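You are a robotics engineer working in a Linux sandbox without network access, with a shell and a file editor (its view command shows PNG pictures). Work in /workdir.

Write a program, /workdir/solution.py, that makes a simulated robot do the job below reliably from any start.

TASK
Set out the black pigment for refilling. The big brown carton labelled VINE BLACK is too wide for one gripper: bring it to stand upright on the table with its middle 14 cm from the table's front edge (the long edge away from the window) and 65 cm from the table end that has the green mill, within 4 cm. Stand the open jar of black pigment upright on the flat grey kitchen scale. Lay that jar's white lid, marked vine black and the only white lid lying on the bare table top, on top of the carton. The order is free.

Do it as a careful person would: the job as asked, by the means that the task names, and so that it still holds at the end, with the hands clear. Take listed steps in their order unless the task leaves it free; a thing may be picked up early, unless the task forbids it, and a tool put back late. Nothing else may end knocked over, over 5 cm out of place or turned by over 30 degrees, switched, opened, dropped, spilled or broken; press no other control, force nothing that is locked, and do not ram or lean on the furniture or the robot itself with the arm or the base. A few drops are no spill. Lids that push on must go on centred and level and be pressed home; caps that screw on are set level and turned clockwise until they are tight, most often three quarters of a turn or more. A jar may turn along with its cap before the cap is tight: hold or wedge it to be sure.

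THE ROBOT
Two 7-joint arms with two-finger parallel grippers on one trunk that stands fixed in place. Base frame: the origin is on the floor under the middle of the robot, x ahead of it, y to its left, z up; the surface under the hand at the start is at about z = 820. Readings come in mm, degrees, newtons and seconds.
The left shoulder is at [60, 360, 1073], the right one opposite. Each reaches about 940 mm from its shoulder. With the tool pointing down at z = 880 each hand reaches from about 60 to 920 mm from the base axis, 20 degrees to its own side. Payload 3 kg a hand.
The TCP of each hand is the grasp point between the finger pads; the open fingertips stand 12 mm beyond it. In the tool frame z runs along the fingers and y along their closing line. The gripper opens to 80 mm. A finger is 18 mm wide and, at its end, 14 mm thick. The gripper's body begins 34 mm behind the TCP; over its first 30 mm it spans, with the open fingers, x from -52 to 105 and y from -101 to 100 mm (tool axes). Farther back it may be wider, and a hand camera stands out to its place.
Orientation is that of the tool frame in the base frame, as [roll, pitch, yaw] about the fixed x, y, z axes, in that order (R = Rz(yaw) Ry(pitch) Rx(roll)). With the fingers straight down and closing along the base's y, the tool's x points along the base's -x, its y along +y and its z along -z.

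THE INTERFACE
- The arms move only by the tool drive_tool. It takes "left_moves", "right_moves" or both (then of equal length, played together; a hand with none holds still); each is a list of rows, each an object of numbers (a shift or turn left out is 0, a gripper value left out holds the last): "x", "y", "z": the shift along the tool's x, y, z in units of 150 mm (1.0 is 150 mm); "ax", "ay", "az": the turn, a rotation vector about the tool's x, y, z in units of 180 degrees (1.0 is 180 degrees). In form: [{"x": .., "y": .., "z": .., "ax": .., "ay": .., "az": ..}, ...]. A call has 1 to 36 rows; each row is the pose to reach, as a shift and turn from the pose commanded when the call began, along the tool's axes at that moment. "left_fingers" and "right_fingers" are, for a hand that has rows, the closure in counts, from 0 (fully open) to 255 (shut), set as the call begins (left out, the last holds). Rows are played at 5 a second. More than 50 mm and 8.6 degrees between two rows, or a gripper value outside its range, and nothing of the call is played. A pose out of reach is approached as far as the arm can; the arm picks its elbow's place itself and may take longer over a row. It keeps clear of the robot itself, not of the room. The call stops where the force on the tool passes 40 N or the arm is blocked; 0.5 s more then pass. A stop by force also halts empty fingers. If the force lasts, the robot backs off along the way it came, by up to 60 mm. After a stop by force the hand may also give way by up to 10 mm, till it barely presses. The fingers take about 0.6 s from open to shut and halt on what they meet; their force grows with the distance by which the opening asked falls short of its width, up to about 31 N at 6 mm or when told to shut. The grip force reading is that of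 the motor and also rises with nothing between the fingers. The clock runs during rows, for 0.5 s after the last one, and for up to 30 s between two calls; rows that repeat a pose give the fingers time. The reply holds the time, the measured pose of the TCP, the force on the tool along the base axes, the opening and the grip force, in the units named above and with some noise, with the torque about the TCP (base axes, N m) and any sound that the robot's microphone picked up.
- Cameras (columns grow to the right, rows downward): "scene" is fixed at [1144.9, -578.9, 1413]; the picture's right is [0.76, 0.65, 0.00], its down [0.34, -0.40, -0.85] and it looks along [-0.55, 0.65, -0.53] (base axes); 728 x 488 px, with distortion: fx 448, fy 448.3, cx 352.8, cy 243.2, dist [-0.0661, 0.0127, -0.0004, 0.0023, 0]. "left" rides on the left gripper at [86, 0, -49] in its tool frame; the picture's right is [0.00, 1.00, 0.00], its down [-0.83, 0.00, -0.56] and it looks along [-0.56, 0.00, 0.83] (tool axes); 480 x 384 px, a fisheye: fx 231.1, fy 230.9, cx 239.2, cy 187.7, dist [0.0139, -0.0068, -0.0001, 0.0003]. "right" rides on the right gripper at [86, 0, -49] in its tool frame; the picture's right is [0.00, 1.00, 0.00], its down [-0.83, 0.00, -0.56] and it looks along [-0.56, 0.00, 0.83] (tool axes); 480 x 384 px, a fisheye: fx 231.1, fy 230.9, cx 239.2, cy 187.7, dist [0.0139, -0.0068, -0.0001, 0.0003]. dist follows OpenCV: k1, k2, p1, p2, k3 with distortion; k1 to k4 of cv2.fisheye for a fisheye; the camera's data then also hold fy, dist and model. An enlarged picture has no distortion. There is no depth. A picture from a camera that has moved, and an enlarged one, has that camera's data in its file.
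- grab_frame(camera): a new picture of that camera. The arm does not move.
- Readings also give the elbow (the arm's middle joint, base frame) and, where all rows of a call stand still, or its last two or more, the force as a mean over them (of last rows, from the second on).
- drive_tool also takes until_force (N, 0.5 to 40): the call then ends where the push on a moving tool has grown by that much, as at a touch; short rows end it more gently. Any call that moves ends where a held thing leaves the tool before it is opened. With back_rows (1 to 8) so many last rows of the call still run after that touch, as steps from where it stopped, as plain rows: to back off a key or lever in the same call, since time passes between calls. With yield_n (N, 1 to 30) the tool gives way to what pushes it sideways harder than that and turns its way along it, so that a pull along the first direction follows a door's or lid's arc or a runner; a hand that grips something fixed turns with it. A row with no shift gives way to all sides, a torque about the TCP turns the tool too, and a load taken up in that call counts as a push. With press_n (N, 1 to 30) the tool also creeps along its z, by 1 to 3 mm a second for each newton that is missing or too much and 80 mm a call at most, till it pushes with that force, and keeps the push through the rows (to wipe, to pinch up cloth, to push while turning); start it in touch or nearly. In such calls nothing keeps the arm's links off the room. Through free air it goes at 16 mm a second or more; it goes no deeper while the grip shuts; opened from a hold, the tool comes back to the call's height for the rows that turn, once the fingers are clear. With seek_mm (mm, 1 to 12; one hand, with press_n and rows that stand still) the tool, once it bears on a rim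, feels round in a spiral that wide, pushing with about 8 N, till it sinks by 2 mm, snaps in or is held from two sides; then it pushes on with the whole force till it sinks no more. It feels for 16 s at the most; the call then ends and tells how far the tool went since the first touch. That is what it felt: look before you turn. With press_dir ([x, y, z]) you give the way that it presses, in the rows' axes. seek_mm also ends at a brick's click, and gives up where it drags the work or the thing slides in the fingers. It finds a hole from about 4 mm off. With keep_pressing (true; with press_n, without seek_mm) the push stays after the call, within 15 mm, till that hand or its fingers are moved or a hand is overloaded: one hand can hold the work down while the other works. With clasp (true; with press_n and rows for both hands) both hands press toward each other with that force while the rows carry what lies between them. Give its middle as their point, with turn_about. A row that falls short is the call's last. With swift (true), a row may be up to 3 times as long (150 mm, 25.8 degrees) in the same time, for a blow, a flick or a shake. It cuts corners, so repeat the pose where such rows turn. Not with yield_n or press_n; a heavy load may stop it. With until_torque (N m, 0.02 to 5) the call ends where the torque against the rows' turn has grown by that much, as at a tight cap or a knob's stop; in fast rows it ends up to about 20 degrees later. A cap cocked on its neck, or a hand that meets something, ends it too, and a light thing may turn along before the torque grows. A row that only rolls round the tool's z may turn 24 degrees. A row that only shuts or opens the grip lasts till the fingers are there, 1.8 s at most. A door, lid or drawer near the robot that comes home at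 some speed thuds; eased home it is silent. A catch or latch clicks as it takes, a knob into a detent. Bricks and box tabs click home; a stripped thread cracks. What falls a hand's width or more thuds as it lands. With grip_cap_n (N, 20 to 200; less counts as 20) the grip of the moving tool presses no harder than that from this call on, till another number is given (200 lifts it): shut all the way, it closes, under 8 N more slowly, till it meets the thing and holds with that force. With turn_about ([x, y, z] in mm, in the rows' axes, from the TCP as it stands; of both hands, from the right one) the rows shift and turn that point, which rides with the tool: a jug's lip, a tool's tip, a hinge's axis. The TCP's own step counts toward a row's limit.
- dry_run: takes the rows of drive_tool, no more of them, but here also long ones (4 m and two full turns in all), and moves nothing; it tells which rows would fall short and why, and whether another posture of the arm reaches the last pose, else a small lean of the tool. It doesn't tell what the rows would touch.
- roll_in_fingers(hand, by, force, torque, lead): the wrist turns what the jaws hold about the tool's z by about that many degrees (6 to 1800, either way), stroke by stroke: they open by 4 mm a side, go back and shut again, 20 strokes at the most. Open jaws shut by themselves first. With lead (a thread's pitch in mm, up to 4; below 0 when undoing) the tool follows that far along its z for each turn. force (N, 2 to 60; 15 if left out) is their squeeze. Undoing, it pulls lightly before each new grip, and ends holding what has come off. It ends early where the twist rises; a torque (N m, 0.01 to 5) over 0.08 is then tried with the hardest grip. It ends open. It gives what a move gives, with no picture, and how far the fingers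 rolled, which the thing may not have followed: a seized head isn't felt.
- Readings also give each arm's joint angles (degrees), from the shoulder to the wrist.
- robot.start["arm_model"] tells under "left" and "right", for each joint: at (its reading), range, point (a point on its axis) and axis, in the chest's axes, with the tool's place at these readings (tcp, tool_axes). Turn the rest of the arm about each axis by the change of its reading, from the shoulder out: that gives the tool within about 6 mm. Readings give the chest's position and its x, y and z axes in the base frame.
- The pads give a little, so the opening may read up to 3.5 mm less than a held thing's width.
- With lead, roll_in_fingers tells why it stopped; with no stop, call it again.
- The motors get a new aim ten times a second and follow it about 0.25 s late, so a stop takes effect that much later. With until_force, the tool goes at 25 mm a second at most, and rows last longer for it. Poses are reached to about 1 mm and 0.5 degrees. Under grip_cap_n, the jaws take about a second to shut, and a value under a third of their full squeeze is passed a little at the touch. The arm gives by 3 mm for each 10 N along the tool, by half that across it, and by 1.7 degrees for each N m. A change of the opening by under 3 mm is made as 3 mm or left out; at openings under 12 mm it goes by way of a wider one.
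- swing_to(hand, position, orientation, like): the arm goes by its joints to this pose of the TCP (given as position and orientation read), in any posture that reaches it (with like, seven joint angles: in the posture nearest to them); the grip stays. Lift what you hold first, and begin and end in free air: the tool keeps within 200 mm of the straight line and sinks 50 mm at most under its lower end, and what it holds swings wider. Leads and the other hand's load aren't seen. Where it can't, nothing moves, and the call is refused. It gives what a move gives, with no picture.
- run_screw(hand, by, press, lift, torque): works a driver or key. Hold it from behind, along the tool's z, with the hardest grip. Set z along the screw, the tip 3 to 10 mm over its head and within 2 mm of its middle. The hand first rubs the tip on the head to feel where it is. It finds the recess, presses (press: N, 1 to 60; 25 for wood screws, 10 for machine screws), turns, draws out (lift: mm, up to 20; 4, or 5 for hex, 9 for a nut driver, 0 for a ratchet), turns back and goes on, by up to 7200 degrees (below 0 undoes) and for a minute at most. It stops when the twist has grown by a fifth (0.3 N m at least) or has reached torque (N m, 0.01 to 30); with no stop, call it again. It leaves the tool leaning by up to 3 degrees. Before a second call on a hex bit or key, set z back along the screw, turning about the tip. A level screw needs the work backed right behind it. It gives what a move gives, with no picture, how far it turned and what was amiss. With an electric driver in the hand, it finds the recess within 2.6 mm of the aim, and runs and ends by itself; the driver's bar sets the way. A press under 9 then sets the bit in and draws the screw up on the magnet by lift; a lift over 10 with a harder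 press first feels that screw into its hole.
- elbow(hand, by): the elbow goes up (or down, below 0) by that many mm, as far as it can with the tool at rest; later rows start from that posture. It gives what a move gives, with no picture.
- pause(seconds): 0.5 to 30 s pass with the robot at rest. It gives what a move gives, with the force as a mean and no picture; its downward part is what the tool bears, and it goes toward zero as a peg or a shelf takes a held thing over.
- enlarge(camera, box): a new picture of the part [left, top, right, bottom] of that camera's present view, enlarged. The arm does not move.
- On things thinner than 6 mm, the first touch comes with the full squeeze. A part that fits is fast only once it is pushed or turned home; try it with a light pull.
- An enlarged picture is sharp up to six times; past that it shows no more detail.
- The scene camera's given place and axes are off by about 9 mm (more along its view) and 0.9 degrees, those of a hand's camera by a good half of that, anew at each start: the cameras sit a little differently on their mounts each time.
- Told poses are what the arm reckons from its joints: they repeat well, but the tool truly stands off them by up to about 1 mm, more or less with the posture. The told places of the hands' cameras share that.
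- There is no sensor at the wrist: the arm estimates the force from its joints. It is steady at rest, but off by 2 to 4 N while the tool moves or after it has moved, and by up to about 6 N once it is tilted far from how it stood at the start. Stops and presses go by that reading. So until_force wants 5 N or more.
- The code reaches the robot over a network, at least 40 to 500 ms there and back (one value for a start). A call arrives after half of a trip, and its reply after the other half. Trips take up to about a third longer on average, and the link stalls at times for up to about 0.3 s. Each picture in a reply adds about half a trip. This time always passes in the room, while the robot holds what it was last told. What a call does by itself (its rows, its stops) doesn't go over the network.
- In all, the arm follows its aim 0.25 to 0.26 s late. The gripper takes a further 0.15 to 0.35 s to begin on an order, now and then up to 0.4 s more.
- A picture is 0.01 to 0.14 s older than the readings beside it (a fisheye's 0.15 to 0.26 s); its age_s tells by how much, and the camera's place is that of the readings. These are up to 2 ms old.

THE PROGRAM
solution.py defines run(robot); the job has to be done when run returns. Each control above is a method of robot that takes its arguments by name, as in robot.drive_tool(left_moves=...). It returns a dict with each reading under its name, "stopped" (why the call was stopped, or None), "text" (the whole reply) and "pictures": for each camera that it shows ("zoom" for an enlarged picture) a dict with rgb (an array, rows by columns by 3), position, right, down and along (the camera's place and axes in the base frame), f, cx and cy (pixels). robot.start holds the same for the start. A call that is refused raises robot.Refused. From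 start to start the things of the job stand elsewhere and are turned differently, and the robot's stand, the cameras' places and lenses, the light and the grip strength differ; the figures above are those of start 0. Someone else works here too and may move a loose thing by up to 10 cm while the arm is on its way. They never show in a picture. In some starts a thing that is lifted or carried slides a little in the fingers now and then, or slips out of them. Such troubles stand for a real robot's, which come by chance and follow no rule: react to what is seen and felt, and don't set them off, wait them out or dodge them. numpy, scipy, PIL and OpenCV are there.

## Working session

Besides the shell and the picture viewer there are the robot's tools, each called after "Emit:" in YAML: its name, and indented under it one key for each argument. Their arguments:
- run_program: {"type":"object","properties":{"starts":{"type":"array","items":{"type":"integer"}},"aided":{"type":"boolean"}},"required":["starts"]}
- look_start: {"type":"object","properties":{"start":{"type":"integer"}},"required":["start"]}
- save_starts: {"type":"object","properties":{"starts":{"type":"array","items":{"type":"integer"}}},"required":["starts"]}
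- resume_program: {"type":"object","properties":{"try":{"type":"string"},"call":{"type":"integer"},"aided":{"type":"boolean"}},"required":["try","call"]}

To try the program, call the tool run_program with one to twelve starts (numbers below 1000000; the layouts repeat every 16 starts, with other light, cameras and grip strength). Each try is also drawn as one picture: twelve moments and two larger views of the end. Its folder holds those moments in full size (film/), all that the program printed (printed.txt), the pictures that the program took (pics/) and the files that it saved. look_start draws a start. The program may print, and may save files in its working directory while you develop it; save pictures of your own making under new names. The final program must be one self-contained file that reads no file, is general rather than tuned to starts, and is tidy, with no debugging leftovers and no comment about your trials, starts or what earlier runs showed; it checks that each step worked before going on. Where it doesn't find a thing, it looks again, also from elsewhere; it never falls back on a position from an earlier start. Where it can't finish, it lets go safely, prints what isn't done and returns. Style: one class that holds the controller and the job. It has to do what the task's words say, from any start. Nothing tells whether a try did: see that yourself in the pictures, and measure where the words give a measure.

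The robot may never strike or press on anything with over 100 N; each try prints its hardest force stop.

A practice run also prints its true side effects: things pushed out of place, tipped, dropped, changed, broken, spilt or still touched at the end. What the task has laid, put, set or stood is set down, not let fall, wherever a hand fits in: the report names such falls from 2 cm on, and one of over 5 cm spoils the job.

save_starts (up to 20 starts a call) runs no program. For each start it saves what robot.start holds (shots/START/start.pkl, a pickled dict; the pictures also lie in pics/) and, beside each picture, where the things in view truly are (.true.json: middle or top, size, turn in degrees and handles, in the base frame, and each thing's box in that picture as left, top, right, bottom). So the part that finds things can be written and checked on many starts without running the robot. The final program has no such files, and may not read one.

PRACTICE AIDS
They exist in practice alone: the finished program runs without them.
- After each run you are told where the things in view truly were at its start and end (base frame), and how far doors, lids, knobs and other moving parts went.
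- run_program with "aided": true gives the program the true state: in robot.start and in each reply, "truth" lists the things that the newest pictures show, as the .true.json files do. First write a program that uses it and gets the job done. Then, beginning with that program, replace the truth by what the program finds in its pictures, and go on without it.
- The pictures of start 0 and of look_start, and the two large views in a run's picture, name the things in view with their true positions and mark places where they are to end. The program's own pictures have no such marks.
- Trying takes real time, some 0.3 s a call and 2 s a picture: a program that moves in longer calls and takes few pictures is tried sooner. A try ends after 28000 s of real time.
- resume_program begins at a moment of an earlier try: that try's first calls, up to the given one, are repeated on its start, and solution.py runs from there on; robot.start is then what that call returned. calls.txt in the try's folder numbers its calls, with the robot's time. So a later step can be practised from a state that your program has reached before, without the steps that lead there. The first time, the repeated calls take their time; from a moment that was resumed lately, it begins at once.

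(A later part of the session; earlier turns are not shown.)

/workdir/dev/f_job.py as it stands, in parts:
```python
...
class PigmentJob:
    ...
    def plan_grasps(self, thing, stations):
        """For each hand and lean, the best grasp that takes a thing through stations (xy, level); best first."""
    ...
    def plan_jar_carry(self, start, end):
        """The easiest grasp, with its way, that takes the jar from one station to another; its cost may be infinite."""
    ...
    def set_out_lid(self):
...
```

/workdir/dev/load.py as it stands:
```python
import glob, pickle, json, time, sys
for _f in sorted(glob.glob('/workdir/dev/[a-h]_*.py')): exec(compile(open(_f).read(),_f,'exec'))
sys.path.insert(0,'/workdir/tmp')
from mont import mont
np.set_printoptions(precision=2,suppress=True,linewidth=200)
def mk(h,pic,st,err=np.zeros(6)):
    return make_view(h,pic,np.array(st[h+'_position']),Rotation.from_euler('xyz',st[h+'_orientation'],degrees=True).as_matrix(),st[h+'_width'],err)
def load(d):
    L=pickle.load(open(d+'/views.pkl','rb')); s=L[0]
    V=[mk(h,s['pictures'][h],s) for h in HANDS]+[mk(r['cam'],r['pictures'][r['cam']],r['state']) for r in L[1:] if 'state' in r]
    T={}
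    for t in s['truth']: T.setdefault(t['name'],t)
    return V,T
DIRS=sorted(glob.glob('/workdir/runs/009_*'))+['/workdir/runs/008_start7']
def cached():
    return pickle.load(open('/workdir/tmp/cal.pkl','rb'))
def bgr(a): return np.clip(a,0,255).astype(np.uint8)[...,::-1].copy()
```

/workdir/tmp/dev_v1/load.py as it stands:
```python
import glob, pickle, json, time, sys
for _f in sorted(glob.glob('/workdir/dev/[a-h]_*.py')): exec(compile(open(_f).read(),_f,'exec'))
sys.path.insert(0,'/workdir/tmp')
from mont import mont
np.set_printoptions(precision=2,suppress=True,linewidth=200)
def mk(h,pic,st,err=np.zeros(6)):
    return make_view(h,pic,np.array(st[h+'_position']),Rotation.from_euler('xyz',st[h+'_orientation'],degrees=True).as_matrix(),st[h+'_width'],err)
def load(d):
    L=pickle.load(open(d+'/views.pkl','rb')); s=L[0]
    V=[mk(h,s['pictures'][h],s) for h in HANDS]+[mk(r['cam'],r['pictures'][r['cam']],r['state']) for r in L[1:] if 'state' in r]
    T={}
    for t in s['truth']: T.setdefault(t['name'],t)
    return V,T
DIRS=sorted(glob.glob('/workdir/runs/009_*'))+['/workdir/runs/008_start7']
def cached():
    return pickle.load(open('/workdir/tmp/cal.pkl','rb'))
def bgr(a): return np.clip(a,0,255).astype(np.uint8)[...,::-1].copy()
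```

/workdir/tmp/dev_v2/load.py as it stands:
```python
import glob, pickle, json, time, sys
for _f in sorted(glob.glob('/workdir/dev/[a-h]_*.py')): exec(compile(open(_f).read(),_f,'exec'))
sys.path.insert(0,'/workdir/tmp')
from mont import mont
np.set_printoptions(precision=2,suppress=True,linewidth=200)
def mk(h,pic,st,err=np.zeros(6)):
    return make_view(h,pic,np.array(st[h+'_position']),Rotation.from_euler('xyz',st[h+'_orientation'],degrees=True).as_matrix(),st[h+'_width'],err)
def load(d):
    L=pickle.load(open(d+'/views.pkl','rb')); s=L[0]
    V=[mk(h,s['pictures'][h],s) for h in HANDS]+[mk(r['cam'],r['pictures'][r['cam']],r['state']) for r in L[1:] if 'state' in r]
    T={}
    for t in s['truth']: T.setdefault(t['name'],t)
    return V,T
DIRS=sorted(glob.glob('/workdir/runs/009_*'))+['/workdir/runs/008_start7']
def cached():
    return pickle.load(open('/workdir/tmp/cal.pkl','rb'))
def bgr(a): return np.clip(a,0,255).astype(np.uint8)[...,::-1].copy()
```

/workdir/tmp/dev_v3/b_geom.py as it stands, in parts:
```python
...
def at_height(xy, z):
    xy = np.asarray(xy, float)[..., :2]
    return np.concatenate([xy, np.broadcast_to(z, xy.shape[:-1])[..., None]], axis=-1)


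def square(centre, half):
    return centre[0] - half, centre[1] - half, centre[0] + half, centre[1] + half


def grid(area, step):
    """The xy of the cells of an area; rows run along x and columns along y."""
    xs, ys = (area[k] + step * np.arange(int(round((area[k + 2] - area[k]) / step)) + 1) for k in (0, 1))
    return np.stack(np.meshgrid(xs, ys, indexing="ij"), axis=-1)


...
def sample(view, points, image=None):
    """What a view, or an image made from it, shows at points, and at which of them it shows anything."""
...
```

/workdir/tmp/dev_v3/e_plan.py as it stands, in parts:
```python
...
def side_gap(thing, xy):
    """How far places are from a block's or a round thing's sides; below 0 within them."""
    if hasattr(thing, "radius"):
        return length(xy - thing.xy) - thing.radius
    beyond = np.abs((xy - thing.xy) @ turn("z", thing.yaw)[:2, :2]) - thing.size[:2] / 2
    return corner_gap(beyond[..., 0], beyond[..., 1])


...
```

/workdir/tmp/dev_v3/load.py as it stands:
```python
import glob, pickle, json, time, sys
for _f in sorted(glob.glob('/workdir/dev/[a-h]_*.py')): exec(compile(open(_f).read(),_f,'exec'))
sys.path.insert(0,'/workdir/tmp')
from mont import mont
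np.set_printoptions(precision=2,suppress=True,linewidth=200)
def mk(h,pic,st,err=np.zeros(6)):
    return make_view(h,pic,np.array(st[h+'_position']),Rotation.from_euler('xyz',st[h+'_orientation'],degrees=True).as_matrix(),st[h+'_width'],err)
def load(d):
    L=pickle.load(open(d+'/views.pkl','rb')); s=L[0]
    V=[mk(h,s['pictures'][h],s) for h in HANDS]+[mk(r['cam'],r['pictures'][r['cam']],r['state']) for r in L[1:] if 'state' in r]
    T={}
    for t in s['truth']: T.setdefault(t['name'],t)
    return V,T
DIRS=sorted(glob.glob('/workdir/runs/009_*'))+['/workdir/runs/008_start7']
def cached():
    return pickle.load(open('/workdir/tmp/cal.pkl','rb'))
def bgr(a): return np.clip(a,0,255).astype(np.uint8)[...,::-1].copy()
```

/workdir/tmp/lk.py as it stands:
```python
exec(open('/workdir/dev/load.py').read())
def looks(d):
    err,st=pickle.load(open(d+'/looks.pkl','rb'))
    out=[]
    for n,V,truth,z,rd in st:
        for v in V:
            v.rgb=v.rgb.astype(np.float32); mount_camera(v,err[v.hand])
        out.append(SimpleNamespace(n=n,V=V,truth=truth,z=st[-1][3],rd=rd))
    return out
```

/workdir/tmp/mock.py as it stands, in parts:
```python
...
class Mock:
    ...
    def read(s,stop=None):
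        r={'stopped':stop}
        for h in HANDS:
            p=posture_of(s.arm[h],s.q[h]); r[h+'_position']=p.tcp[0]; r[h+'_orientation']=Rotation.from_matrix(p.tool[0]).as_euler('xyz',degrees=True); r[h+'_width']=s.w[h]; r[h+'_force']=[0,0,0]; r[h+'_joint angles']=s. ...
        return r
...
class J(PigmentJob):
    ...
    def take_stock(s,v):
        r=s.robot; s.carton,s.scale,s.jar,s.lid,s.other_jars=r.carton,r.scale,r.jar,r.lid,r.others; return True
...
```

Emit:
run_program:
  starts: [57,58,59,60,61,62,63,64]
  aided: true

```text
start 57: the program ran to its end; ended at 518 s after 227 calls; force stops 0; side effects: none; picture: runs/017_start57/film.png
truly, at the start (base frame, mm): stock carton middle [606.0, 67.0, 915.0], turned 177.0 degrees; table front top [555.0, 250.0, 820.0], turned -90.0 degrees; pigment jar middle [784.0, 467.0, 843.0], turned -42.0 degrees; kitchen scale pan top [833.0, -171.0, 838.0], turned -93.0 degrees; jar lid middle [800.0, 10.0, 825.0], turned -90.0 degrees; pigment jar middle [760.0, 213.0, 843.0], turned 85.0 degrees; kitchen scale tare button middle [726.0, -221.0, 839.0], slid to -0.0 (shut 0.0, open 2.0); pigment jar middle [794.0, 260.0, 843.0], turned -70.0 degrees; pigment jar middle [802.0, 321.0, 843.0], turned -170.0 degrees; pigment jar middle [798.0, 171.0, 843.0], turned 170.0 degrees; pigment jar middle [830.0, 217.0, 843.0], turned -110.0 degrees; pigment jar middle [847.0, 278.0, 843.0], turned -80.0 degrees
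truly, at the end (base frame, mm): stock carton middle [569.0, -101.0, 915.0], turned 176.0 degrees; table front top [555.0, 250.0, 820.0], turned -90.0 degrees; pigment jar middle [676.0, 42.0, 843.0], turned -73.0 degrees; kitchen scale pan top [833.0, -171.0, 838.0], turned -93.0 degrees; jar lid middle [569.0, -102.0, 1015.0], turned -107.0 degrees; pigment jar middle [798.0, 171.0, 843.0], turned 170.0 degrees; pigment jar middle [760.0, 213.0, 843.0], turned 85.0 degrees; pigment jar middle [838.0, 132.0, 843.0], turned -50.0 degrees; pigment jar middle [830.0, 217.0, 843.0], turned -110.0 degrees; pigment jar middle [871.0, 178.0, 843.0], turned -70.0 degrees; pigment jar middle [794.0, 260.0, 843.0], turned -70.0 degrees; pigment jar middle [902.0, 131.0, 843.0], turned 10.0 degrees; pigment jar middle [885.0, 233.0, 843.0], turned -150.0 degrees; pigment jar middle [847.0, 278.0, 843.0], turned -80.0 degrees; pigment jar middle [928.0, 181.0, 843.0], turned 150.0 degrees; pigment jar middle [802.0, 321.0, 843.0], turned -170.0 degrees
truly, parts that move: kitchen scale tare button slides from 0 (shut) to 2 (open) mm: -0 at the start, -0 to -0 on the way, -0 at the end; mill crank turns from 0 (shut) to 360 (open) degrees: 0 at the start, 0 to 0 on the way, 0 at the end
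Setback with the lid on the carton: injected drop
Setback with the jar on the scale: it has slipped in the fingers
Setback with the jar on the scale: injected drop
Not done: the jar on the scale

start 58: the program ran to its end; ended at 523 s after 227 calls; force stops 0; side effects: none; picture: runs/017_start58/film.png
truly, at the start (base frame, mm): stock carton middle [585.0, 92.0, 915.0], turned -63.0 degrees; table front top [505.0, 250.0, 820.0], turned -90.0 degrees; pigment jar middle [704.0, 429.0, 843.0], turned 25.0 degrees; kitchen scale pan top [783.0, -171.0, 838.0], turned -93.0 degrees; jar lid middle [750.0, 10.0, 825.0], turned -90.0 degrees; pigment jar middle [752.0, 321.0, 843.0], turned -170.0 degrees; pigment jar middle [744.0, 260.0, 843.0], turned -70.0 degrees; pigment jar middle [710.0, 213.0, 843.0], turned 85.0 degrees; kitchen scale tare button middle [676.0, -221.0, 839.0], slid to -0.0 (shut 0.0, open 2.0); pigment jar middle [797.0, 278.0, 843.0], turned -80.0 degrees; pigment jar middle [808.0, 336.0, 843.0], turned 170.0 degrees; pigment jar middle [780.0, 217.0, 843.0], turned -110.0 degrees; pigment jar middle [748.0, 171.0, 843.0], turned 170.0 degrees; pigment jar middle [835.0, 233.0, 843.0], turned -150.0 degrees; pigment jar middle [853.0, 287.0, 843.0], turned -50.0 degrees; pigment jar middle [873.0, 341.0, 843.0], turned 10.0 degrees
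truly, at the end (base frame, mm): stock carton middle [517.0, -106.0, 915.0], turned -59.0 degrees; table front top [505.0, 250.0, 820.0], turned -90.0 degrees; pigment jar middle [774.0, -89.0, 861.0], turned -14.0 degrees; kitchen scale pan top [783.0, -171.0, 838.0], turned -93.0 degrees; jar lid middle [517.0, -107.0, 1015.0], turned -96.0 degrees; pigment jar middle [748.0, 171.0, 843.0], turned 170.0 degrees; pigment jar middle [710.0, 213.0, 843.0], turned 85.0 degrees; pigment jar middle [788.0, 132.0, 843.0], turned -50.0 degrees; pigment jar middle [780.0, 217.0, 843.0], turned -110.0 degrees; pigment jar middle [744.0, 260.0, 843.0], turned -70.0 degrees; pigment jar middle [821.0, 178.0, 843.0], turned -70.0 degrees; pigment jar middle [852.0, 131.0, 843.0], turned 10.0 degrees; pigment jar middle [797.0, 278.0, 843.0], turned -80.0 degrees; pigment jar middle [835.0, 233.0, 843.0], turned -150.0 degrees; pigment jar middle [752.0, 321.0, 843.0], turned -170.0 degrees; pigment jar middle [878.0, 181.0, 843.0], turned 150.0 degrees
truly, parts that move: kitchen scale tare button slides from 0 (shut) to 2 (open) mm: -0 at the start, -0 to -0 on the way, -0 at the end; mill crank turns from 0 (shut) to 360 (open) degrees: 0 at the start, 0 to 0 on the way, 0 at the end
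Setback with the lid on the carton: injected drop
Setback with the jar on the scale: injected drop
Setback with the jar on the scale: no hand can get at the jar
Setback with the jar on the scale: no hand can get at the jar
Setback with the jar on the scale: no hand can get at the jar
Setback with the jar on the scale: no hand can get at the jar
Not done: the jar on the scale

start 59: the program ran to its end; ended at 470 s after 211 calls; force stops 0; side effects: none; picture: runs/017_start59/film.png
truly, at the start (base frame, mm): stock carton middle [589.0, 308.0, 915.0], turned 103.0 degrees; table front top [555.0, 300.0, 820.0], turned -90.0 degrees; pigment jar middle [770.0, 464.0, 843.0], turned -16.0 degrees; kitchen scale pan top [833.0, -121.0, 838.0], turned -93.0 degrees; jar lid middle [800.0, 60.0, 825.0], turned -90.0 degrees; pigment jar middle [760.0, 263.0, 843.0], turned 85.0 degrees; pigment jar middle [794.0, 310.0, 843.0], turned -70.0 degrees; kitchen scale tare button middle [726.0, -170.0, 839.0], slid to -0.0 (shut 0.0, open 2.0); pigment jar middle [802.0, 371.0, 843.0], turned -170.0 degrees; pigment jar middle [798.0, 221.0, 843.0], turned 170.0 degrees
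truly, at the end (base frame, mm): stock carton middle [565.0, -56.0, 915.0], turned 107.0 degrees; table front top [555.0, 300.0, 820.0], turned -90.0 degrees; pigment jar middle [830.0, -99.0, 861.0], turned -67.0 degrees; kitchen scale pan top [833.0, -121.0, 838.0], turned -93.0 degrees; jar lid middle [565.0, -57.0, 1015.0], turned -104.0 degrees; pigment jar middle [798.0, 221.0, 843.0], turned 170.0 degrees; pigment jar middle [760.0, 263.0, 843.0], turned 85.0 degrees; pigment jar middle [838.0, 182.0, 843.0], turned -50.0 degrees; pigment jar middle [830.0, 267.0, 843.0], turned -110.0 degrees; pigment jar middle [794.0, 310.0, 843.0], turned -70.0 degrees; pigment jar middle [871.0, 228.0, 843.0], turned -70.0 degrees; pigment jar middle [902.0, 182.0, 843.0], turned 10.0 degrees; pigment jar middle [885.0, 283.0, 843.0], turned -150.0 degrees; pigment jar middle [847.0, 328.0, 843.0], turned -80.0 degrees; pigment jar middle [802.0, 371.0, 843.0], turned -170.0 degrees; pigment jar middle [928.0, 231.0, 843.0], turned 150.0 degrees
truly, parts that move: kitchen scale tare button slides from 0 (shut) to 2 (open) mm: -0 at the start, -0 to -0 on the way, -0 at the end; mill crank turns from 0 (shut) to 360 (open) degrees: 0 at the start, 0 to 0 on the way, 0 at the end
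Setback with the carton at its place: stopped in row 3 (right hand): the force on the tool changed by as much as was asked; the commanded pose now lies on the row's line, as far along as the tool got
Setback with the lid on the carton: injected drop
Setback with the jar on the scale: injected drop
Done.

start 60: the program ran to its end; ended at 797 s after 324 calls; force stops 0; side effects: jar vine black/cap was dropped, not set down; jar lid was let fall 21 cm into its place; picture: runs/017_start60/film.png
truly, at the start (base frame, mm): stock carton middle [606.0, 87.0, 915.0], turned 123.0 degrees; table front top [505.0, 300.0, 820.0], turned -90.0 degrees; pigment jar middle [681.0, 462.0, 843.0], turned 93.0 degrees; kitchen scale pan top [783.0, -121.0, 838.0], turned -93.0 degrees; jar lid middle [750.0, 60.0, 825.0], turned -90.0 degrees; kitchen scale tare button middle [676.0, -171.0, 839.0], slid to -0.0 (shut 0.0, open 2.0); kitchen scale middle [765.0, -120.0, 829.0], turned -93.0 degrees; mortar middle [750.0, -400.0, 865.0], turned -90.0 degrees; teaspoon middle [760.0, -265.0, 827.0], turned 2.0 degrees; pigment jar middle [710.0, 263.0, 843.0], turned 85.0 degrees
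truly, at the end (base frame, mm): stock carton middle [516.0, -48.0, 915.0], turned 128.0 degrees; table front top [505.0, 300.0, 820.0], turned -90.0 degrees; pigment jar middle [780.0, -4.0, 843.0], turned 29.0 degrees; kitchen scale pan top [783.0, -121.0, 838.0], turned -93.0 degrees; jar lid middle [617.0, 0.0, 825.0], turned -99.0 degrees; pigment jar middle [788.0, 182.0, 843.0], turned -50.0 degrees; pigment jar middle [748.0, 221.0, 843.0], turned 170.0 degrees; pigment jar middle [852.0, 181.0, 843.0], turned 10.0 degrees; pigment jar middle [821.0, 228.0, 843.0], turned -70.0 degrees; pigment jar middle [710.0, 263.0, 843.0], turned 85.0 degrees; pigment jar middle [780.0, 267.0, 843.0], turned -110.0 degrees; pigment jar middle [878.0, 231.0, 843.0], turned 150.0 degrees; pigment jar middle [835.0, 283.0, 843.0], turned -150.0 degrees; pigment jar middle [744.0, 310.0, 843.0], turned -70.0 degrees; pigment jar middle [917.0, 190.0, 843.0], turned 180.0 degrees; pigment jar middle [797.0, 328.0, 843.0], turned -80.0 degrees
truly, parts that move: kitchen scale tare button slides from 0 (shut) to 2 (open) mm: -0 at the start, -0 to -0 on the way, -0 at the end; mill crank turns from 0 (shut) to 360 (open) degrees: 0 at the start, 0 to 0 on the way, 0 at the end
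Setback with the lid on the carton: injected drop
Setback with the lid on the carton: no hand can get at the lid
Setback with the lid on the carton: no hand can get at the lid
Setback with the lid on the carton: no hand can get at the lid
Setback with the lid on the carton: no hand can get at the lid
Setback with the lid on the carton: no hand can get at the lid
Setback with the jar on the scale: injected drop
Not done: the lid on the carton; the jar on the scale

start 61: the program ran to its end; ended at 425 s after 215 calls; force stops 0; side effects: none; picture: runs/017_start61/film.png
truly, at the start (base frame, mm): stock carton middle [504.0, 70.0, 915.0], turned 157.0 degrees; table front top [505.0, 300.0, 820.0], turned -90.0 degrees; pigment jar middle [676.0, 473.0, 843.0], turned 138.0 degrees; kitchen scale pan top [783.0, -121.0, 838.0], turned -93.0 degrees; jar lid middle [750.0, 60.0, 825.0], turned -90.0 degrees; pigment jar middle [710.0, 263.0, 843.0], turned 85.0 degrees; pigment jar middle [744.0, 310.0, 843.0], turned -70.0 degrees; pigment jar middle [752.0, 371.0, 843.0], turned -170.0 degrees; kitchen scale tare button middle [676.0, -170.0, 839.0], slid to -0.0 (shut 0.0, open 2.0); pigment jar middle [748.0, 221.0, 843.0], turned 170.0 degrees; pigment jar middle [780.0, 267.0, 843.0], turned -110.0 degrees; pigment jar middle [797.0, 328.0, 843.0], turned -80.0 degrees; pigment jar middle [808.0, 386.0, 843.0], turned 170.0 degrees; pigment jar middle [788.0, 182.0, 843.0], turned -50.0 degrees
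truly, at the end (base frame, mm): 
truly, parts that move: kitchen scale tare button slides from 0 (shut) to 2 (open) mm: -0 at the start, -0 to -0 on the way, -0 at the end; mill crank turns from 0 (shut) to 360 (open) degrees: 0 at the start, 0 to 0 on the way, 0 at the end
Setback with the lid on the carton: injected drop
Setback with the jar on the scale: injected drop
Done.

start 62: the program ran to its end; ended at 406 s after 199 calls; force stops 0; side effects: none; picture: runs/017_start62/film.png
truly, at the start (base frame, mm): stock carton middle [557.0, 56.0, 915.0], turned -30.0 degrees; table front top [505.0, 300.0, 820.0], turned -90.0 degrees; pigment jar middle [743.0, 478.0, 843.0], turned 150.0 degrees; kitchen scale pan top [783.0, -121.0, 838.0], turned -93.0 degrees; jar lid middle [750.0, 60.0, 825.0], turned -90.0 degrees; pigment jar middle [710.0, 263.0, 843.0], turned 85.0 degrees; pigment jar middle [744.0, 310.0, 843.0], turned -70.0 degrees; pigment jar middle [752.0, 371.0, 843.0], turned -170.0 degrees; pigment jar middle [748.0, 221.0, 843.0], turned 170.0 degrees; pigment jar middle [780.0, 267.0, 843.0], turned -110.0 degrees; kitchen scale tare button middle [676.0, -171.0, 839.0], slid to -0.0 (shut 0.0, open 2.0); pigment jar middle [797.0, 328.0, 843.0], turned -80.0 degrees; pigment jar middle [808.0, 386.0, 843.0], turned 170.0 degrees; pigment jar middle [788.0, 182.0, 843.0], turned -50.0 degrees; pigment jar middle [821.0, 228.0, 843.0], turned -70.0 degrees; pigment jar middle [835.0, 283.0, 843.0], turned -150.0 degrees
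truly, at the end (base frame, mm): stock carton middle [521.0, -43.0, 915.0], turned -30.0 degrees; table front top [505.0, 300.0, 820.0], turned -90.0 degrees; pigment jar middle [678.0, 42.0, 843.0], turned 106.0 degrees; kitchen scale pan top [783.0, -121.0, 838.0], turned -93.0 degrees; jar lid middle [523.0, -42.0, 1015.0], turned -107.0 degrees; pigment jar middle [788.0, 182.0, 843.0], turned -50.0 degrees; pigment jar middle [748.0, 221.0, 843.0], turned 170.0 degrees; pigment jar middle [852.0, 181.0, 843.0], turned 10.0 degrees; pigment jar middle [821.0, 228.0, 843.0], turned -70.0 degrees; pigment jar middle [710.0, 263.0, 843.0], turned 85.0 degrees; pigment jar middle [780.0, 267.0, 843.0], turned -110.0 degrees; pigment jar middle [878.0, 231.0, 843.0], turned 150.0 degrees; pigment jar middle [835.0, 283.0, 843.0], turned -150.0 degrees; pigment jar middle [744.0, 310.0, 843.0], turned -70.0 degrees; pigment jar middle [917.0, 190.0, 843.0], turned 180.0 degrees; pigment jar middle [797.0, 328.0, 843.0], turned -80.0 degrees
truly, parts that move: kitchen scale tare button slides from 0 (shut) to 2 (open) mm: -0 at the start, -0 to -0 on the way, -0 at the end; mill crank turns from 0 (shut) to 360 (open) degrees: 0 at the start, 0 to 0 on the way, 0 at the end
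Setback with the lid on the carton: injected drop
Setback with the jar on the scale: injected drop
Not done: the jar on the scale

start 63: the program ran to its end; ended at 518 s after 198 calls; force stops 0; side effects: jar vine black/cap was dropped, not set down; jar lid was let fall 18 cm into its place; picture: runs/017_start63/film.png
truly, at the start (base frame, mm): stock carton middle [560.0, 174.0, 915.0], turned 25.0 degrees; table front top [505.0, 250.0, 820.0], turned -90.0 degrees; pigment jar middle [674.0, 364.0, 843.0], turned 1.0 degrees; kitchen scale pan top [783.0, -171.0, 838.0], turned -93.0 degrees; jar lid middle [750.0, 10.0, 825.0], turned -90.0 degrees; kitchen scale tare button middle [676.0, -220.0, 839.0], slid to -0.0 (shut 0.0, open 2.0); kitchen scale middle [765.0, -170.0, 829.0], turned -93.0 degrees
truly, at the end (base frame, mm): stock carton middle [511.0, -104.0, 915.0], turned 28.0 degrees; table front top [505.0, 250.0, 820.0], turned -90.0 degrees; pigment jar middle [756.0, -35.0, 843.0], turned -92.0 degrees; kitchen scale pan top [783.0, -171.0, 838.0], turned -93.0 degrees; jar lid middle [564.0, -21.0, 848.0], turned 135.0 degrees; pigment jar middle [748.0, 171.0, 843.0], turned 170.0 degrees; pigment jar middle [788.0, 132.0, 843.0], turned -50.0 degrees; pigment jar middle [710.0, 213.0, 843.0], turned 85.0 degrees; pigment jar middle [821.0, 178.0, 843.0], turned -70.0 degrees; pigment jar middle [780.0, 217.0, 843.0], turned -110.0 degrees; pigment jar middle [852.0, 132.0, 843.0], turned 10.0 degrees; pigment jar middle [744.0, 260.0, 843.0], turned -70.0 degrees; pigment jar middle [835.0, 233.0, 843.0], turned -150.0 degrees; pigment jar middle [878.0, 181.0, 843.0], turned 150.0 degrees; pigment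 jar middle [797.0, 278.0, 843.0], turned -80.0 degrees; pigment jar middle [917.0, 140.0, 843.0], turned 180.0 degrees
truly, parts that move: kitchen scale tare button slides from 0 (shut) to 2 (open) mm: -0 at the start, -0 to -0 on the way, -0 at the end; mill crank turns from 0 (shut) to 360 (open) degrees: 0 at the start, 0 to 0 on the way, 0 at the end
Setback with the lid on the carton: injected drop
Setback with the jar on the scale: injected drop
Not done: the lid on the carton; the jar on the scale

start 64: the program ran to its end; ended at 413 s after 198 calls; force stops 0; side effects: none; picture: runs/017_start64/film.png
truly, at the start (base frame, mm): stock carton middle [607.0, -27.0, 915.0], turned -132.0 degrees; table front top [555.0, 250.0, 820.0], turned -90.0 degrees; pigment jar middle [767.0, 429.0, 843.0], turned 137.0 degrees; kitchen scale pan top [833.0, -171.0, 838.0], turned -93.0 degrees; jar lid middle [800.0, 10.0, 825.0], turned -90.0 degrees; kitchen scale tare button middle [726.0, -221.0, 839.0], slid to -0.0 (shut 0.0, open 2.0); kitchen scale middle [815.0, -170.0, 829.0], turned -93.0 degrees; pigment jar middle [760.0, 213.0, 843.0], turned 85.0 degrees; teaspoon middle [810.0, -315.0, 827.0], turned 2.0 degrees; pigment jar middle [798.0, 171.0, 843.0], turned 170.0 degrees; pigment jar middle [794.0, 260.0, 843.0], turned -70.0 degrees; mortar middle [800.0, -450.0, 865.0], turned -90.0 degrees
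truly, at the end (base frame, mm): stock carton middle [563.0, -94.0, 915.0], turned -134.0 degrees; table front top [555.0, 250.0, 820.0], turned -90.0 degrees; pigment jar middle [766.0, 39.0, 843.0], turned 104.0 degrees; kitchen scale pan top [833.0, -171.0, 838.0], turned -93.0 degrees; jar lid middle [563.0, -93.0, 1015.0], turned -107.0 degrees; pigment jar middle [798.0, 171.0, 843.0], turned 170.0 degrees; pigment jar middle [760.0, 213.0, 843.0], turned 85.0 degrees; pigment jar middle [838.0, 132.0, 843.0], turned -50.0 degrees; pigment jar middle [830.0, 217.0, 843.0], turned -110.0 degrees; pigment jar middle [871.0, 178.0, 843.0], turned -70.0 degrees; pigment jar middle [794.0, 260.0, 843.0], turned -70.0 degrees; pigment jar middle [902.0, 131.0, 843.0], turned 10.0 degrees; pigment jar middle [885.0, 233.0, 843.0], turned -150.0 degrees; pigment jar middle [847.0, 278.0, 843.0], turned -80.0 degrees; pigment jar middle [928.0, 181.0, 843.0], turned 150.0 degrees; pigment jar middle [802.0, 321.0, 843.0], turned -170.0 degrees
truly, parts that move: kitchen scale tare button slides from 0 (shut) to 2 (open) mm: -0 at the start, -0 to -0 on the way, -0 at the end; mill crank turns from 0 (shut) to 360 (open) degrees: 0 at the start, 0 to 0 on the way, 0 at the end; paper drawer slides from 0 (shut) to 360 (open) mm: 0 at the start, 0 to 0 on the way, 0 at the end
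Setback with the lid on the carton: injected drop
Setback with the jar on the scale: injected drop
Not done: the jar on the scale
```

```bash
cd /workdir && for s in 57 62 64; do echo == $s; grep -A30 "INJECTED DROP jar" runs/017_start$s/log.txt | grep -v swing | cut -c1-250 | head -9; done; echo == 57; grep -B7 "slipped" runs/017_start57/log.txt | cut -c1-200; echo == 61; tail -n 5 runs/017_start61/log.txt | cut -c1-250
```

```text
== 57
INJECTED DROP jarright [738.5, 49.3, 878.3]
  #198 t446 n6 fingers=57 R[738.3, 49.5, 878.2] F[-2, 1, 0] w62.4  jar [735, 51, 843] y-74 t0
  #199 t448 n6 fingers=255 R[738.9, 49.7, 880.0] F[0, 1, 2] w0.0  jar [716, 50, 843] y-72 t0
  #200 t451 n6 fingers=0 R[738.5, 49.4, 879.6] F[0, 1, 2] w80.0  jar [676, 42, 843] y-73 t0
  #201 t454 n9  R[738.6, 49.2, 948.8] F[1, 0, 1] w80.0 
  #202 t457 n12  R[657.8, 1.5, 1120.2] F[-1, 2, 0] w80.0 
PRINT Setback with the jar on the scale: injected drop
STOCK 4 goal [567.2, -101.8] | carton [569.2, -102.0] z819 s0.94 y-6.5 | scale [816.6, -173.9] z819 s0.90 y-2.9 | jar None | lid [569.1, -104.0] z1009 s0.65 | others 20 4.0s
STOCK 6 goal [567.2, -101.8] | carton [569.2, -102.0] z819 s0.96 y-4.5 | scale [817.2, -171.3] z819 s0.85 y-2.9 | jar None | lid [569.2, -103.5] z1009 s0.73 | others 20 5.1s
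== 62
INJECTED DROP jarright [711.3, 42.1, 879.4]
  #170 t340 n6 fingers=57 R[711.2, 42.1, 879.2] F[-3, -1, 0] w62.6  jar [716, 42, 843] y111 t0
  #171 t343 n6 fingers=255 R[710.9, 42.2, 878.6] F[0, -1, -2] w1.6  jar [689, 43, 844] y107 t0
  #172 t346 n6 fingers=0 R[710.9, 42.2, 878.6] F[-1, -1, -2] w79.5  jar [678, 42, 843] y106 t0
  #173 t348 n10  R[711.6, 42.3, 951.4] F[0, -3, -1] w79.5 
  #174 t351 n12  R[655.3, 8.4, 1121.1] F[-2, -1, 0] w79.5 
PRINT Setback with the jar on the scale: injected drop
STOCK 4 goal [520.5, -43.5] | carton [520.5, -43.9] z820 s0.96 y-29.0 | scale [765.8, -121.1] z820 s0.90 y-2.2 | jar None | lid [521.8, -41.8] z1010 s0.76 | others 26 3.9s
STOCK 6 goal [520.5, -43.5] | carton [520.5, -43.2] z820 s0.95 y-29.6 | scale [765.8, -122.4] z820 s0.90 y-2.7 | jar None | lid [522.2, -41.5] z1010 s0.78 | others 27 5.5s
== 64
INJECTED DROP jarright [737.6, 18.0, 878.8]
  #169 t347 n6 fingers=57 R[737.5, 18.1, 878.9] F[-1, 0, 0] w62.4  jar [734, 19, 843] y100 t0
  #170 t350 n6 fingers=255 R[737.0, 17.4, 879.8] F[-2, 0, 2] w0.0  jar [749, 28, 844] y105 t0
  #171 t352 n6 fingers=0 R[736.7, 17.3, 879.2] F[-2, 1, 0] w80.1  jar [766, 39, 843] y104 t0
  #172 t355 n9  R[737.4, 17.2, 949.8] F[-2, 0, 0] w80.1 
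  #173 t358 n12  R[670.8, -18.3, 1120.5] F[-1, 0, 0] w80.1 
PRINT Setback with the jar on the scale: injected drop
STOCK 4 goal [567.0, -95.9] | carton [562.9, -94.7] z819 s0.96 y45.7 | scale [817.8, -169.1] z819 s0.89 y-3.7 | jar None | lid [562.6, -93.0] z1009 s0.76 | others 22 3.4s
STOCK 6 goal [567.0, -95.9] | carton [562.3, -94.7] z819 s0.97 y45.3 | scale [817.7, -169.0] z819 s0.88 y-3.7 | jar None | lid [562.6, -93.0] z1009 s0.77 | others 22 5.0s
== 57
  #137 t310 n6  L[785.0, 464.7, 859.7] F[0, 0, 0] w49.6  jar [785, 468, 844] y-40 t0
  #138 t314 n15  L[671.9, 326.8, 860.4] F[0, 0, 0] w48.8  jar [675, 334, 844] y-50 t0
  #139 t316 n14 l_force=6 L[672.0, 326.8, 860.4] F[0, 0, 0] w48.8 STOP stopped in row 3 (left hand): TOUCH jar [676, 334, 844] y-50 t0
  #140 t318 n14 l_force=6 L[672.1, 326.7, 860.4] F[0, 0, 0] w48.8 STOP stopped in row 3 (left hand): TOUCH
  #141 t320 n6 fingers=0 L[672.1, 326.7, 860.4] F[0, 0, 0] w79.6  jar [676, 334, 843] y-50 t0
  #142 t323 n10  L[671.9, 326.7, 950.0] F[1, -1, -1] w79.6 
  #143 t326 n11  L[671.9, 327.4, 1120.5] F[1, 0, -2] w79.6 
PRINT Setback with the jar on the scale: it has slipped in the fingers
== 61
  #211 t420 swing L [659.3, 129.6, 1139.6] dq [0, 0, 1, 0, 0, 0, 0] 
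  #212 t423 swing R [529.5, -124.9, 1210.4] dq [-2, 0, 2, 0, 0, 0, 0] 
STOCK 4 goal [519.1, -43.6] | carton [520.9, -43.4] z820 s0.96 y-24.2 | scale [766.4, -122.7] z820 s0.96 y-3.2 | jar [784.9, -125.2] z838 s0.97 tone-1.23 | lid [524.1, -42.0] z1010 s0.57 | others 25 4.8s
PRINT Done.
real 644
```

```bash
cd /workdir && cat > tmp/a.py <<'EOF'
exec(open('/workdir/tmp/lk.py').read())
rows=[]
for s,xy in ((57,(676,42)),(62,(678,42)),(64,(766,39)),(60,(780,-4))):
    L=looks('runs/017_start%d'%s); row=[]
    for l in L[-5:-2]:
        for v in l.V:
            P=at_height(grid(square(xy,60),0.75),867.); im,seen=sample(v,P); row.append(im*(0.4+0.6*seen[...,None]))
    rows.append(np.hstack(row))
cv2.imwrite('tmp/m.png',bgr(np.vstack(rows)))
EOF
python3 tmp/a.py
```

```text
(no output)
```

View /workdir/tmp/m.png

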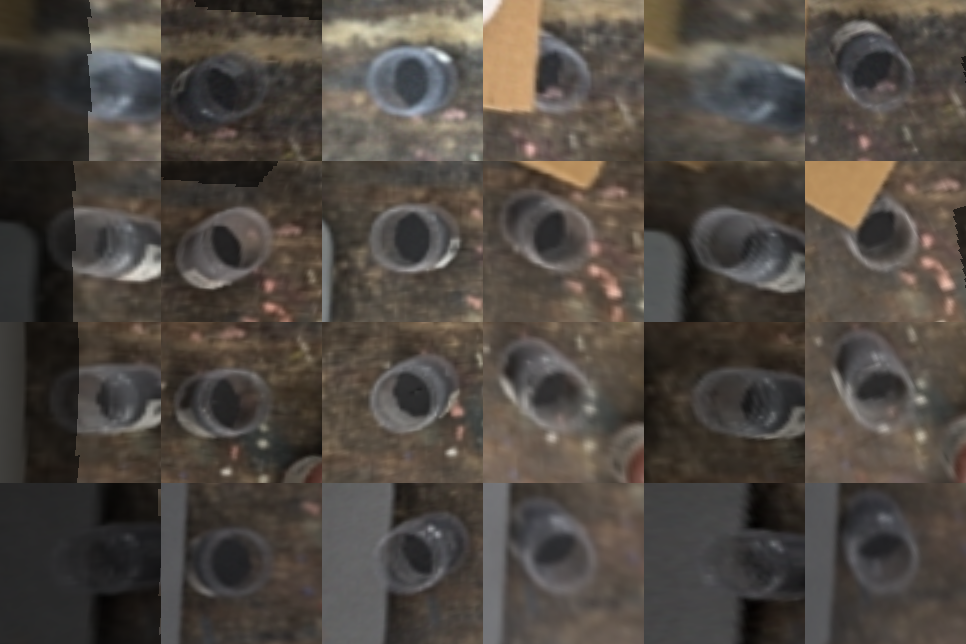

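```bash
cd /workdir && for s in 58 61; do echo == $s; grep -A30 "INJECTED DROP jar" runs/017_start$s/log.txt | grep -v swing | cut -c1-220 | sed -n '1,4p;8,9p'; done; for s in 57 58 59 60 61 62 63 64; do grep -A3 "INJECTED DROP lid" runs/017_start$s/log.txt | sed -n '1p;4p' | cut -c1-120 | tr '\n' ' '; grep -A30 "INJECTED DROP lid" runs/017_start$s/log.txt | grep -m1 -o "| lid.*|"; done; python3 - <<'EOF'
exec(open('/workdir/tmp/lk.py').read())
L=looks('runs/017_start61'); print([ (t['name'],t.get('centre')) for t in (L[-1].truth or [])][:5])
EOF
```

```text
== 58
INJECTED DROP jarright [773.9, -88.6, 879.5]
  #171 t355 n6 fingers=57 R[773.8, -88.5, 879.4] F[0, 0, 0] w62.2  jar [773, -88, 861] y-14 t2
  #172 t358 n6 fingers=255 R[773.8, -88.5, 879.5] F[0, 0, 0] w50.0  jar [774, -89, 862] y-14 t0
  #173 t359 n15 l_force=6 R[773.9, -88.5, 879.5] F[1, 0, 0] w50.0 STOP stopped in row 4 (right hand): TOUCH
  #177 t368 n11  R[713.2, -110.7, 1120.0] F[1, 0, -2] w79.9 
PRINT Setback with the jar on the scale: injected drop
== 61
INJECTED DROP jarright [737.0, -13.8, 878.9]
  #169 t341 n6 fingers=57 R[737.0, -13.8, 878.9] F[-2, 0, 1] w61.8 
  #170 t344 n6 fingers=255 R[737.1, -13.9, 878.9] F[-1, 0, 1] w0.0 
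  #171 t346 n6 fingers=0 R[737.1, -13.9, 878.9] F[-1, 0, 1] w79.4 
STOCK 4 goal [519.1, -43.6] | carton [520.9, -43.4] z820 s0.96 y-24.2 | scale [766.4, -122.7] z820 s0.96 y-3.7 | jar [743.4, 27.5] z820 s0.84 tone-1.17 | lid [523.8, -42.0] z1010 s0.54 | others 24 3.8s
GRASP right tw 270 lean -16 open 80.0 cost 2.7 [[743, 27], [784, -123]]
INJECTED DROP lid [759.8, -11.8, 1022.5]   #79 t183 n6 fingers=0 L[759.9, -11.7, 1022.4] F[2, 1, -1] w80.0  | lid [760.4, -11.0] z819 s0.80 |
INJECTED DROP lid [664.8, -31.4, 1046.8]   #80 t176 n6 fingers=0 L[664.9, -31.3, 1046.7] F[0, 2, -1] w79.6  | lid [663.5, -30.3] z820 s0.92 |
INJECTED DROP lid [604.4, -36.3, 1041.6]   #102 t242 n6 fingers=0 L[604.5, -36.2, 1041.5] F[0, 1, 0] w80.0  | lid [604.0, -37.4] z1010 s0.61 |
INJECTED DROP lid [616.6, -0.2, 1043.2]   #82 t177 n6 fingers=0 L[616.6, -0.3, 1043.2] F[2, -1, 0] w80.0  | lid [616.5, 0.1] z820 s0.41 |
INJECTED DROP lid [727.6, 51.1, 977.8]   #79 t164 n6 fingers=0 L[727.7, 51.1, 977.9] F[1, -1, -1] w80.0  | lid [723.5, 56.9] z820 s0.59 |
INJECTED DROP lid [739.1, 54.4, 938.5]   #79 t166 n6 fingers=0 L[739.1, 54.4, 938.5] F[2, 2, -2] w79.8  | lid [738.6, 54.8] z820 s0.81 |
INJECTED DROP lid [570.6, -74.4, 1042.0]   #81 t198 n6 fingers=0 L[570.7, -74.4, 1041.6] F[-2, -1, 1] w79.9  | lid None |
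INJECTED DROP lid [766.8, -5.5, 994.6]   #78 t167 n6 fingers=0 L[766.8, -5.5, 994.6] F[0, 1, 0] w79.6  | lid [766.2, -6.2] z819 s0.79 |
[]
```

View /workdir/runs/017_start61/film.png

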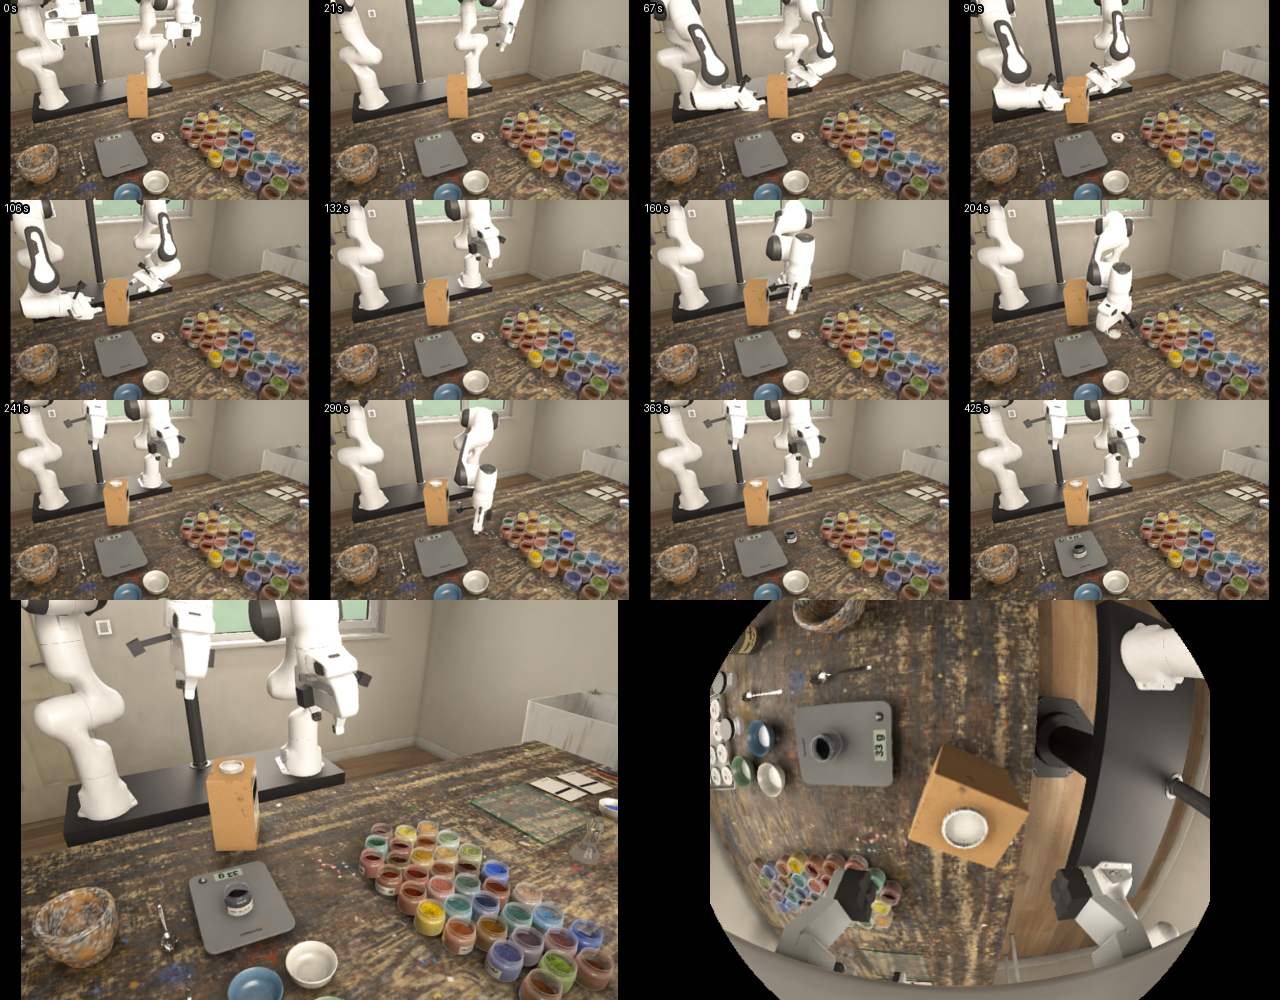

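```bash
cd /workdir && grep STOCK runs/017_start58/log.txt | tail -n 1 | cut -c1-250; grep STOCK runs/017_start60/log.txt | sed -n '3,6p' | cut -c1-250; cat > tmp/a.py <<'EOF'
exec(open('/workdir/tmp/mock.py').read().split("if __name__")[0])
m=Mock(10); m.carton.xy=np.array([517.,-106]); m.carton.yaw=-59; m.lid.xy=m.carton.xy; m.lid.floor=1010; m.jar.xy=np.array([774.,-89]); m.jar.floor=838.
j=J(m); j.corner=m.corner; j.take_stock([])
for fl in (838.,820.):
    g=j.plan_grasps(j.jar,[(j.jar.xy,fl),(m.scale.pan,838.)]); print(fl,[(x.hand,x.lean,round(x.cost,1)) for x in g][:3], j.plan_jar_carry((j.jar.xy,fl),(m.scale.pan,838.)).cost)
m=Mock(12); m.carton.xy=np.array([516.,-48]); m.carton.yaw=-52
j=J(m); j.corner=m.corner; j.take_stock([])
print('     ',*['%4d'%y for y in range(-120,121,30)])
for x in range(570,700,20):
    row=[]
    for y in range(-120,121,30):
        j.lid.xy=np.array([x,y],float)
        if min(side_gap(j.carton,j.lid.xy),side_gap(j.scale,j.lid.xy))<28: row.append('   #'); continue
        j.take=lambda g,t: row.append('%3.0f%s'%(g.cost,g.hand[0]))
        try: j.set_out_lid()
        except RuntimeError: row.append('   .')
    print('%4d:'%x,*row)
EOF
python3 tmp/a.py
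```

```text
STOCK 4 goal [516.1, -107.1] | carton [516.5, -106.7] z820 s0.96 y-58.9 | scale [766.5, -171.9] z820 s0.88 y-2.7 | jar [773.0, -88.9] z838 s1.22 tone-1.13 | lid [515.7, -106.2] z1010 s0.78 | others 23 4.5s
STOCK 4 goal [516.0, -48.7] | carton [515.2, -47.2] z820 s0.96 y-52.4 | scale [763.3, -121.3] z820 s0.90 y-4.0 | jar [681.3, 462.0] z820 s1.22 tone-1.15 | lid [616.5, 0.1] z820 s0.41 | others 24 4.5s
STOCK 6 goal [516.0, -48.7] | carton [515.2, -47.2] z820 s0.97 y-52.4 | scale [765.9, -122.0] z820 s0.87 y-2.9 | jar [681.3, 462.0] z820 s1.18 tone-1.16 | lid None | others 25 6.3s
STOCK 8 goal [516.0, -48.7] | carton [515.2, -47.2] z820 s0.98 y-52.4 | scale [765.8, -122.1] z820 s0.87 y-3.4 | jar [681.3, 462.0] z820 s1.15 tone-1.18 | lid None | others 25 8.1s
STOCK 10 goal [516.0, -48.7] | carton [515.2, -47.2] z820 s0.98 y-52.4 | scale [767.2, -121.4] z820 s0.92 y-3.0 | jar [681.3, 462.0] z820 s1.14 tone-1.18 | lid [616.7, 0.1] z820 s0.47 | others 25 9.1s
838.0 [('right', 0, np.float64(0.1)), ('right', -8, np.float64(0.8)), ('right', 8, np.float64(1.2))] 0.06639204055619691
820.0 [] inf
      -120  -90  -60  -30    0   30   60   90  120
 570:    #    #    #    #    #    .  18l   3r   1l
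 590:    .    #    #    #    .    .   7r   3r   2r
 610:    .    #    #    .    .   9r   4r   3l   2l
 630:    #    #    #    .  26r   6r   3l   2l   2l
 650:    #    #    #    #  10r   3l   2l   2l   1l
 670:    #    #    #    #   7l   2l   2l   1l   1l
 690:    #    #    #    #   4l   2l   1l   1l   1l
```

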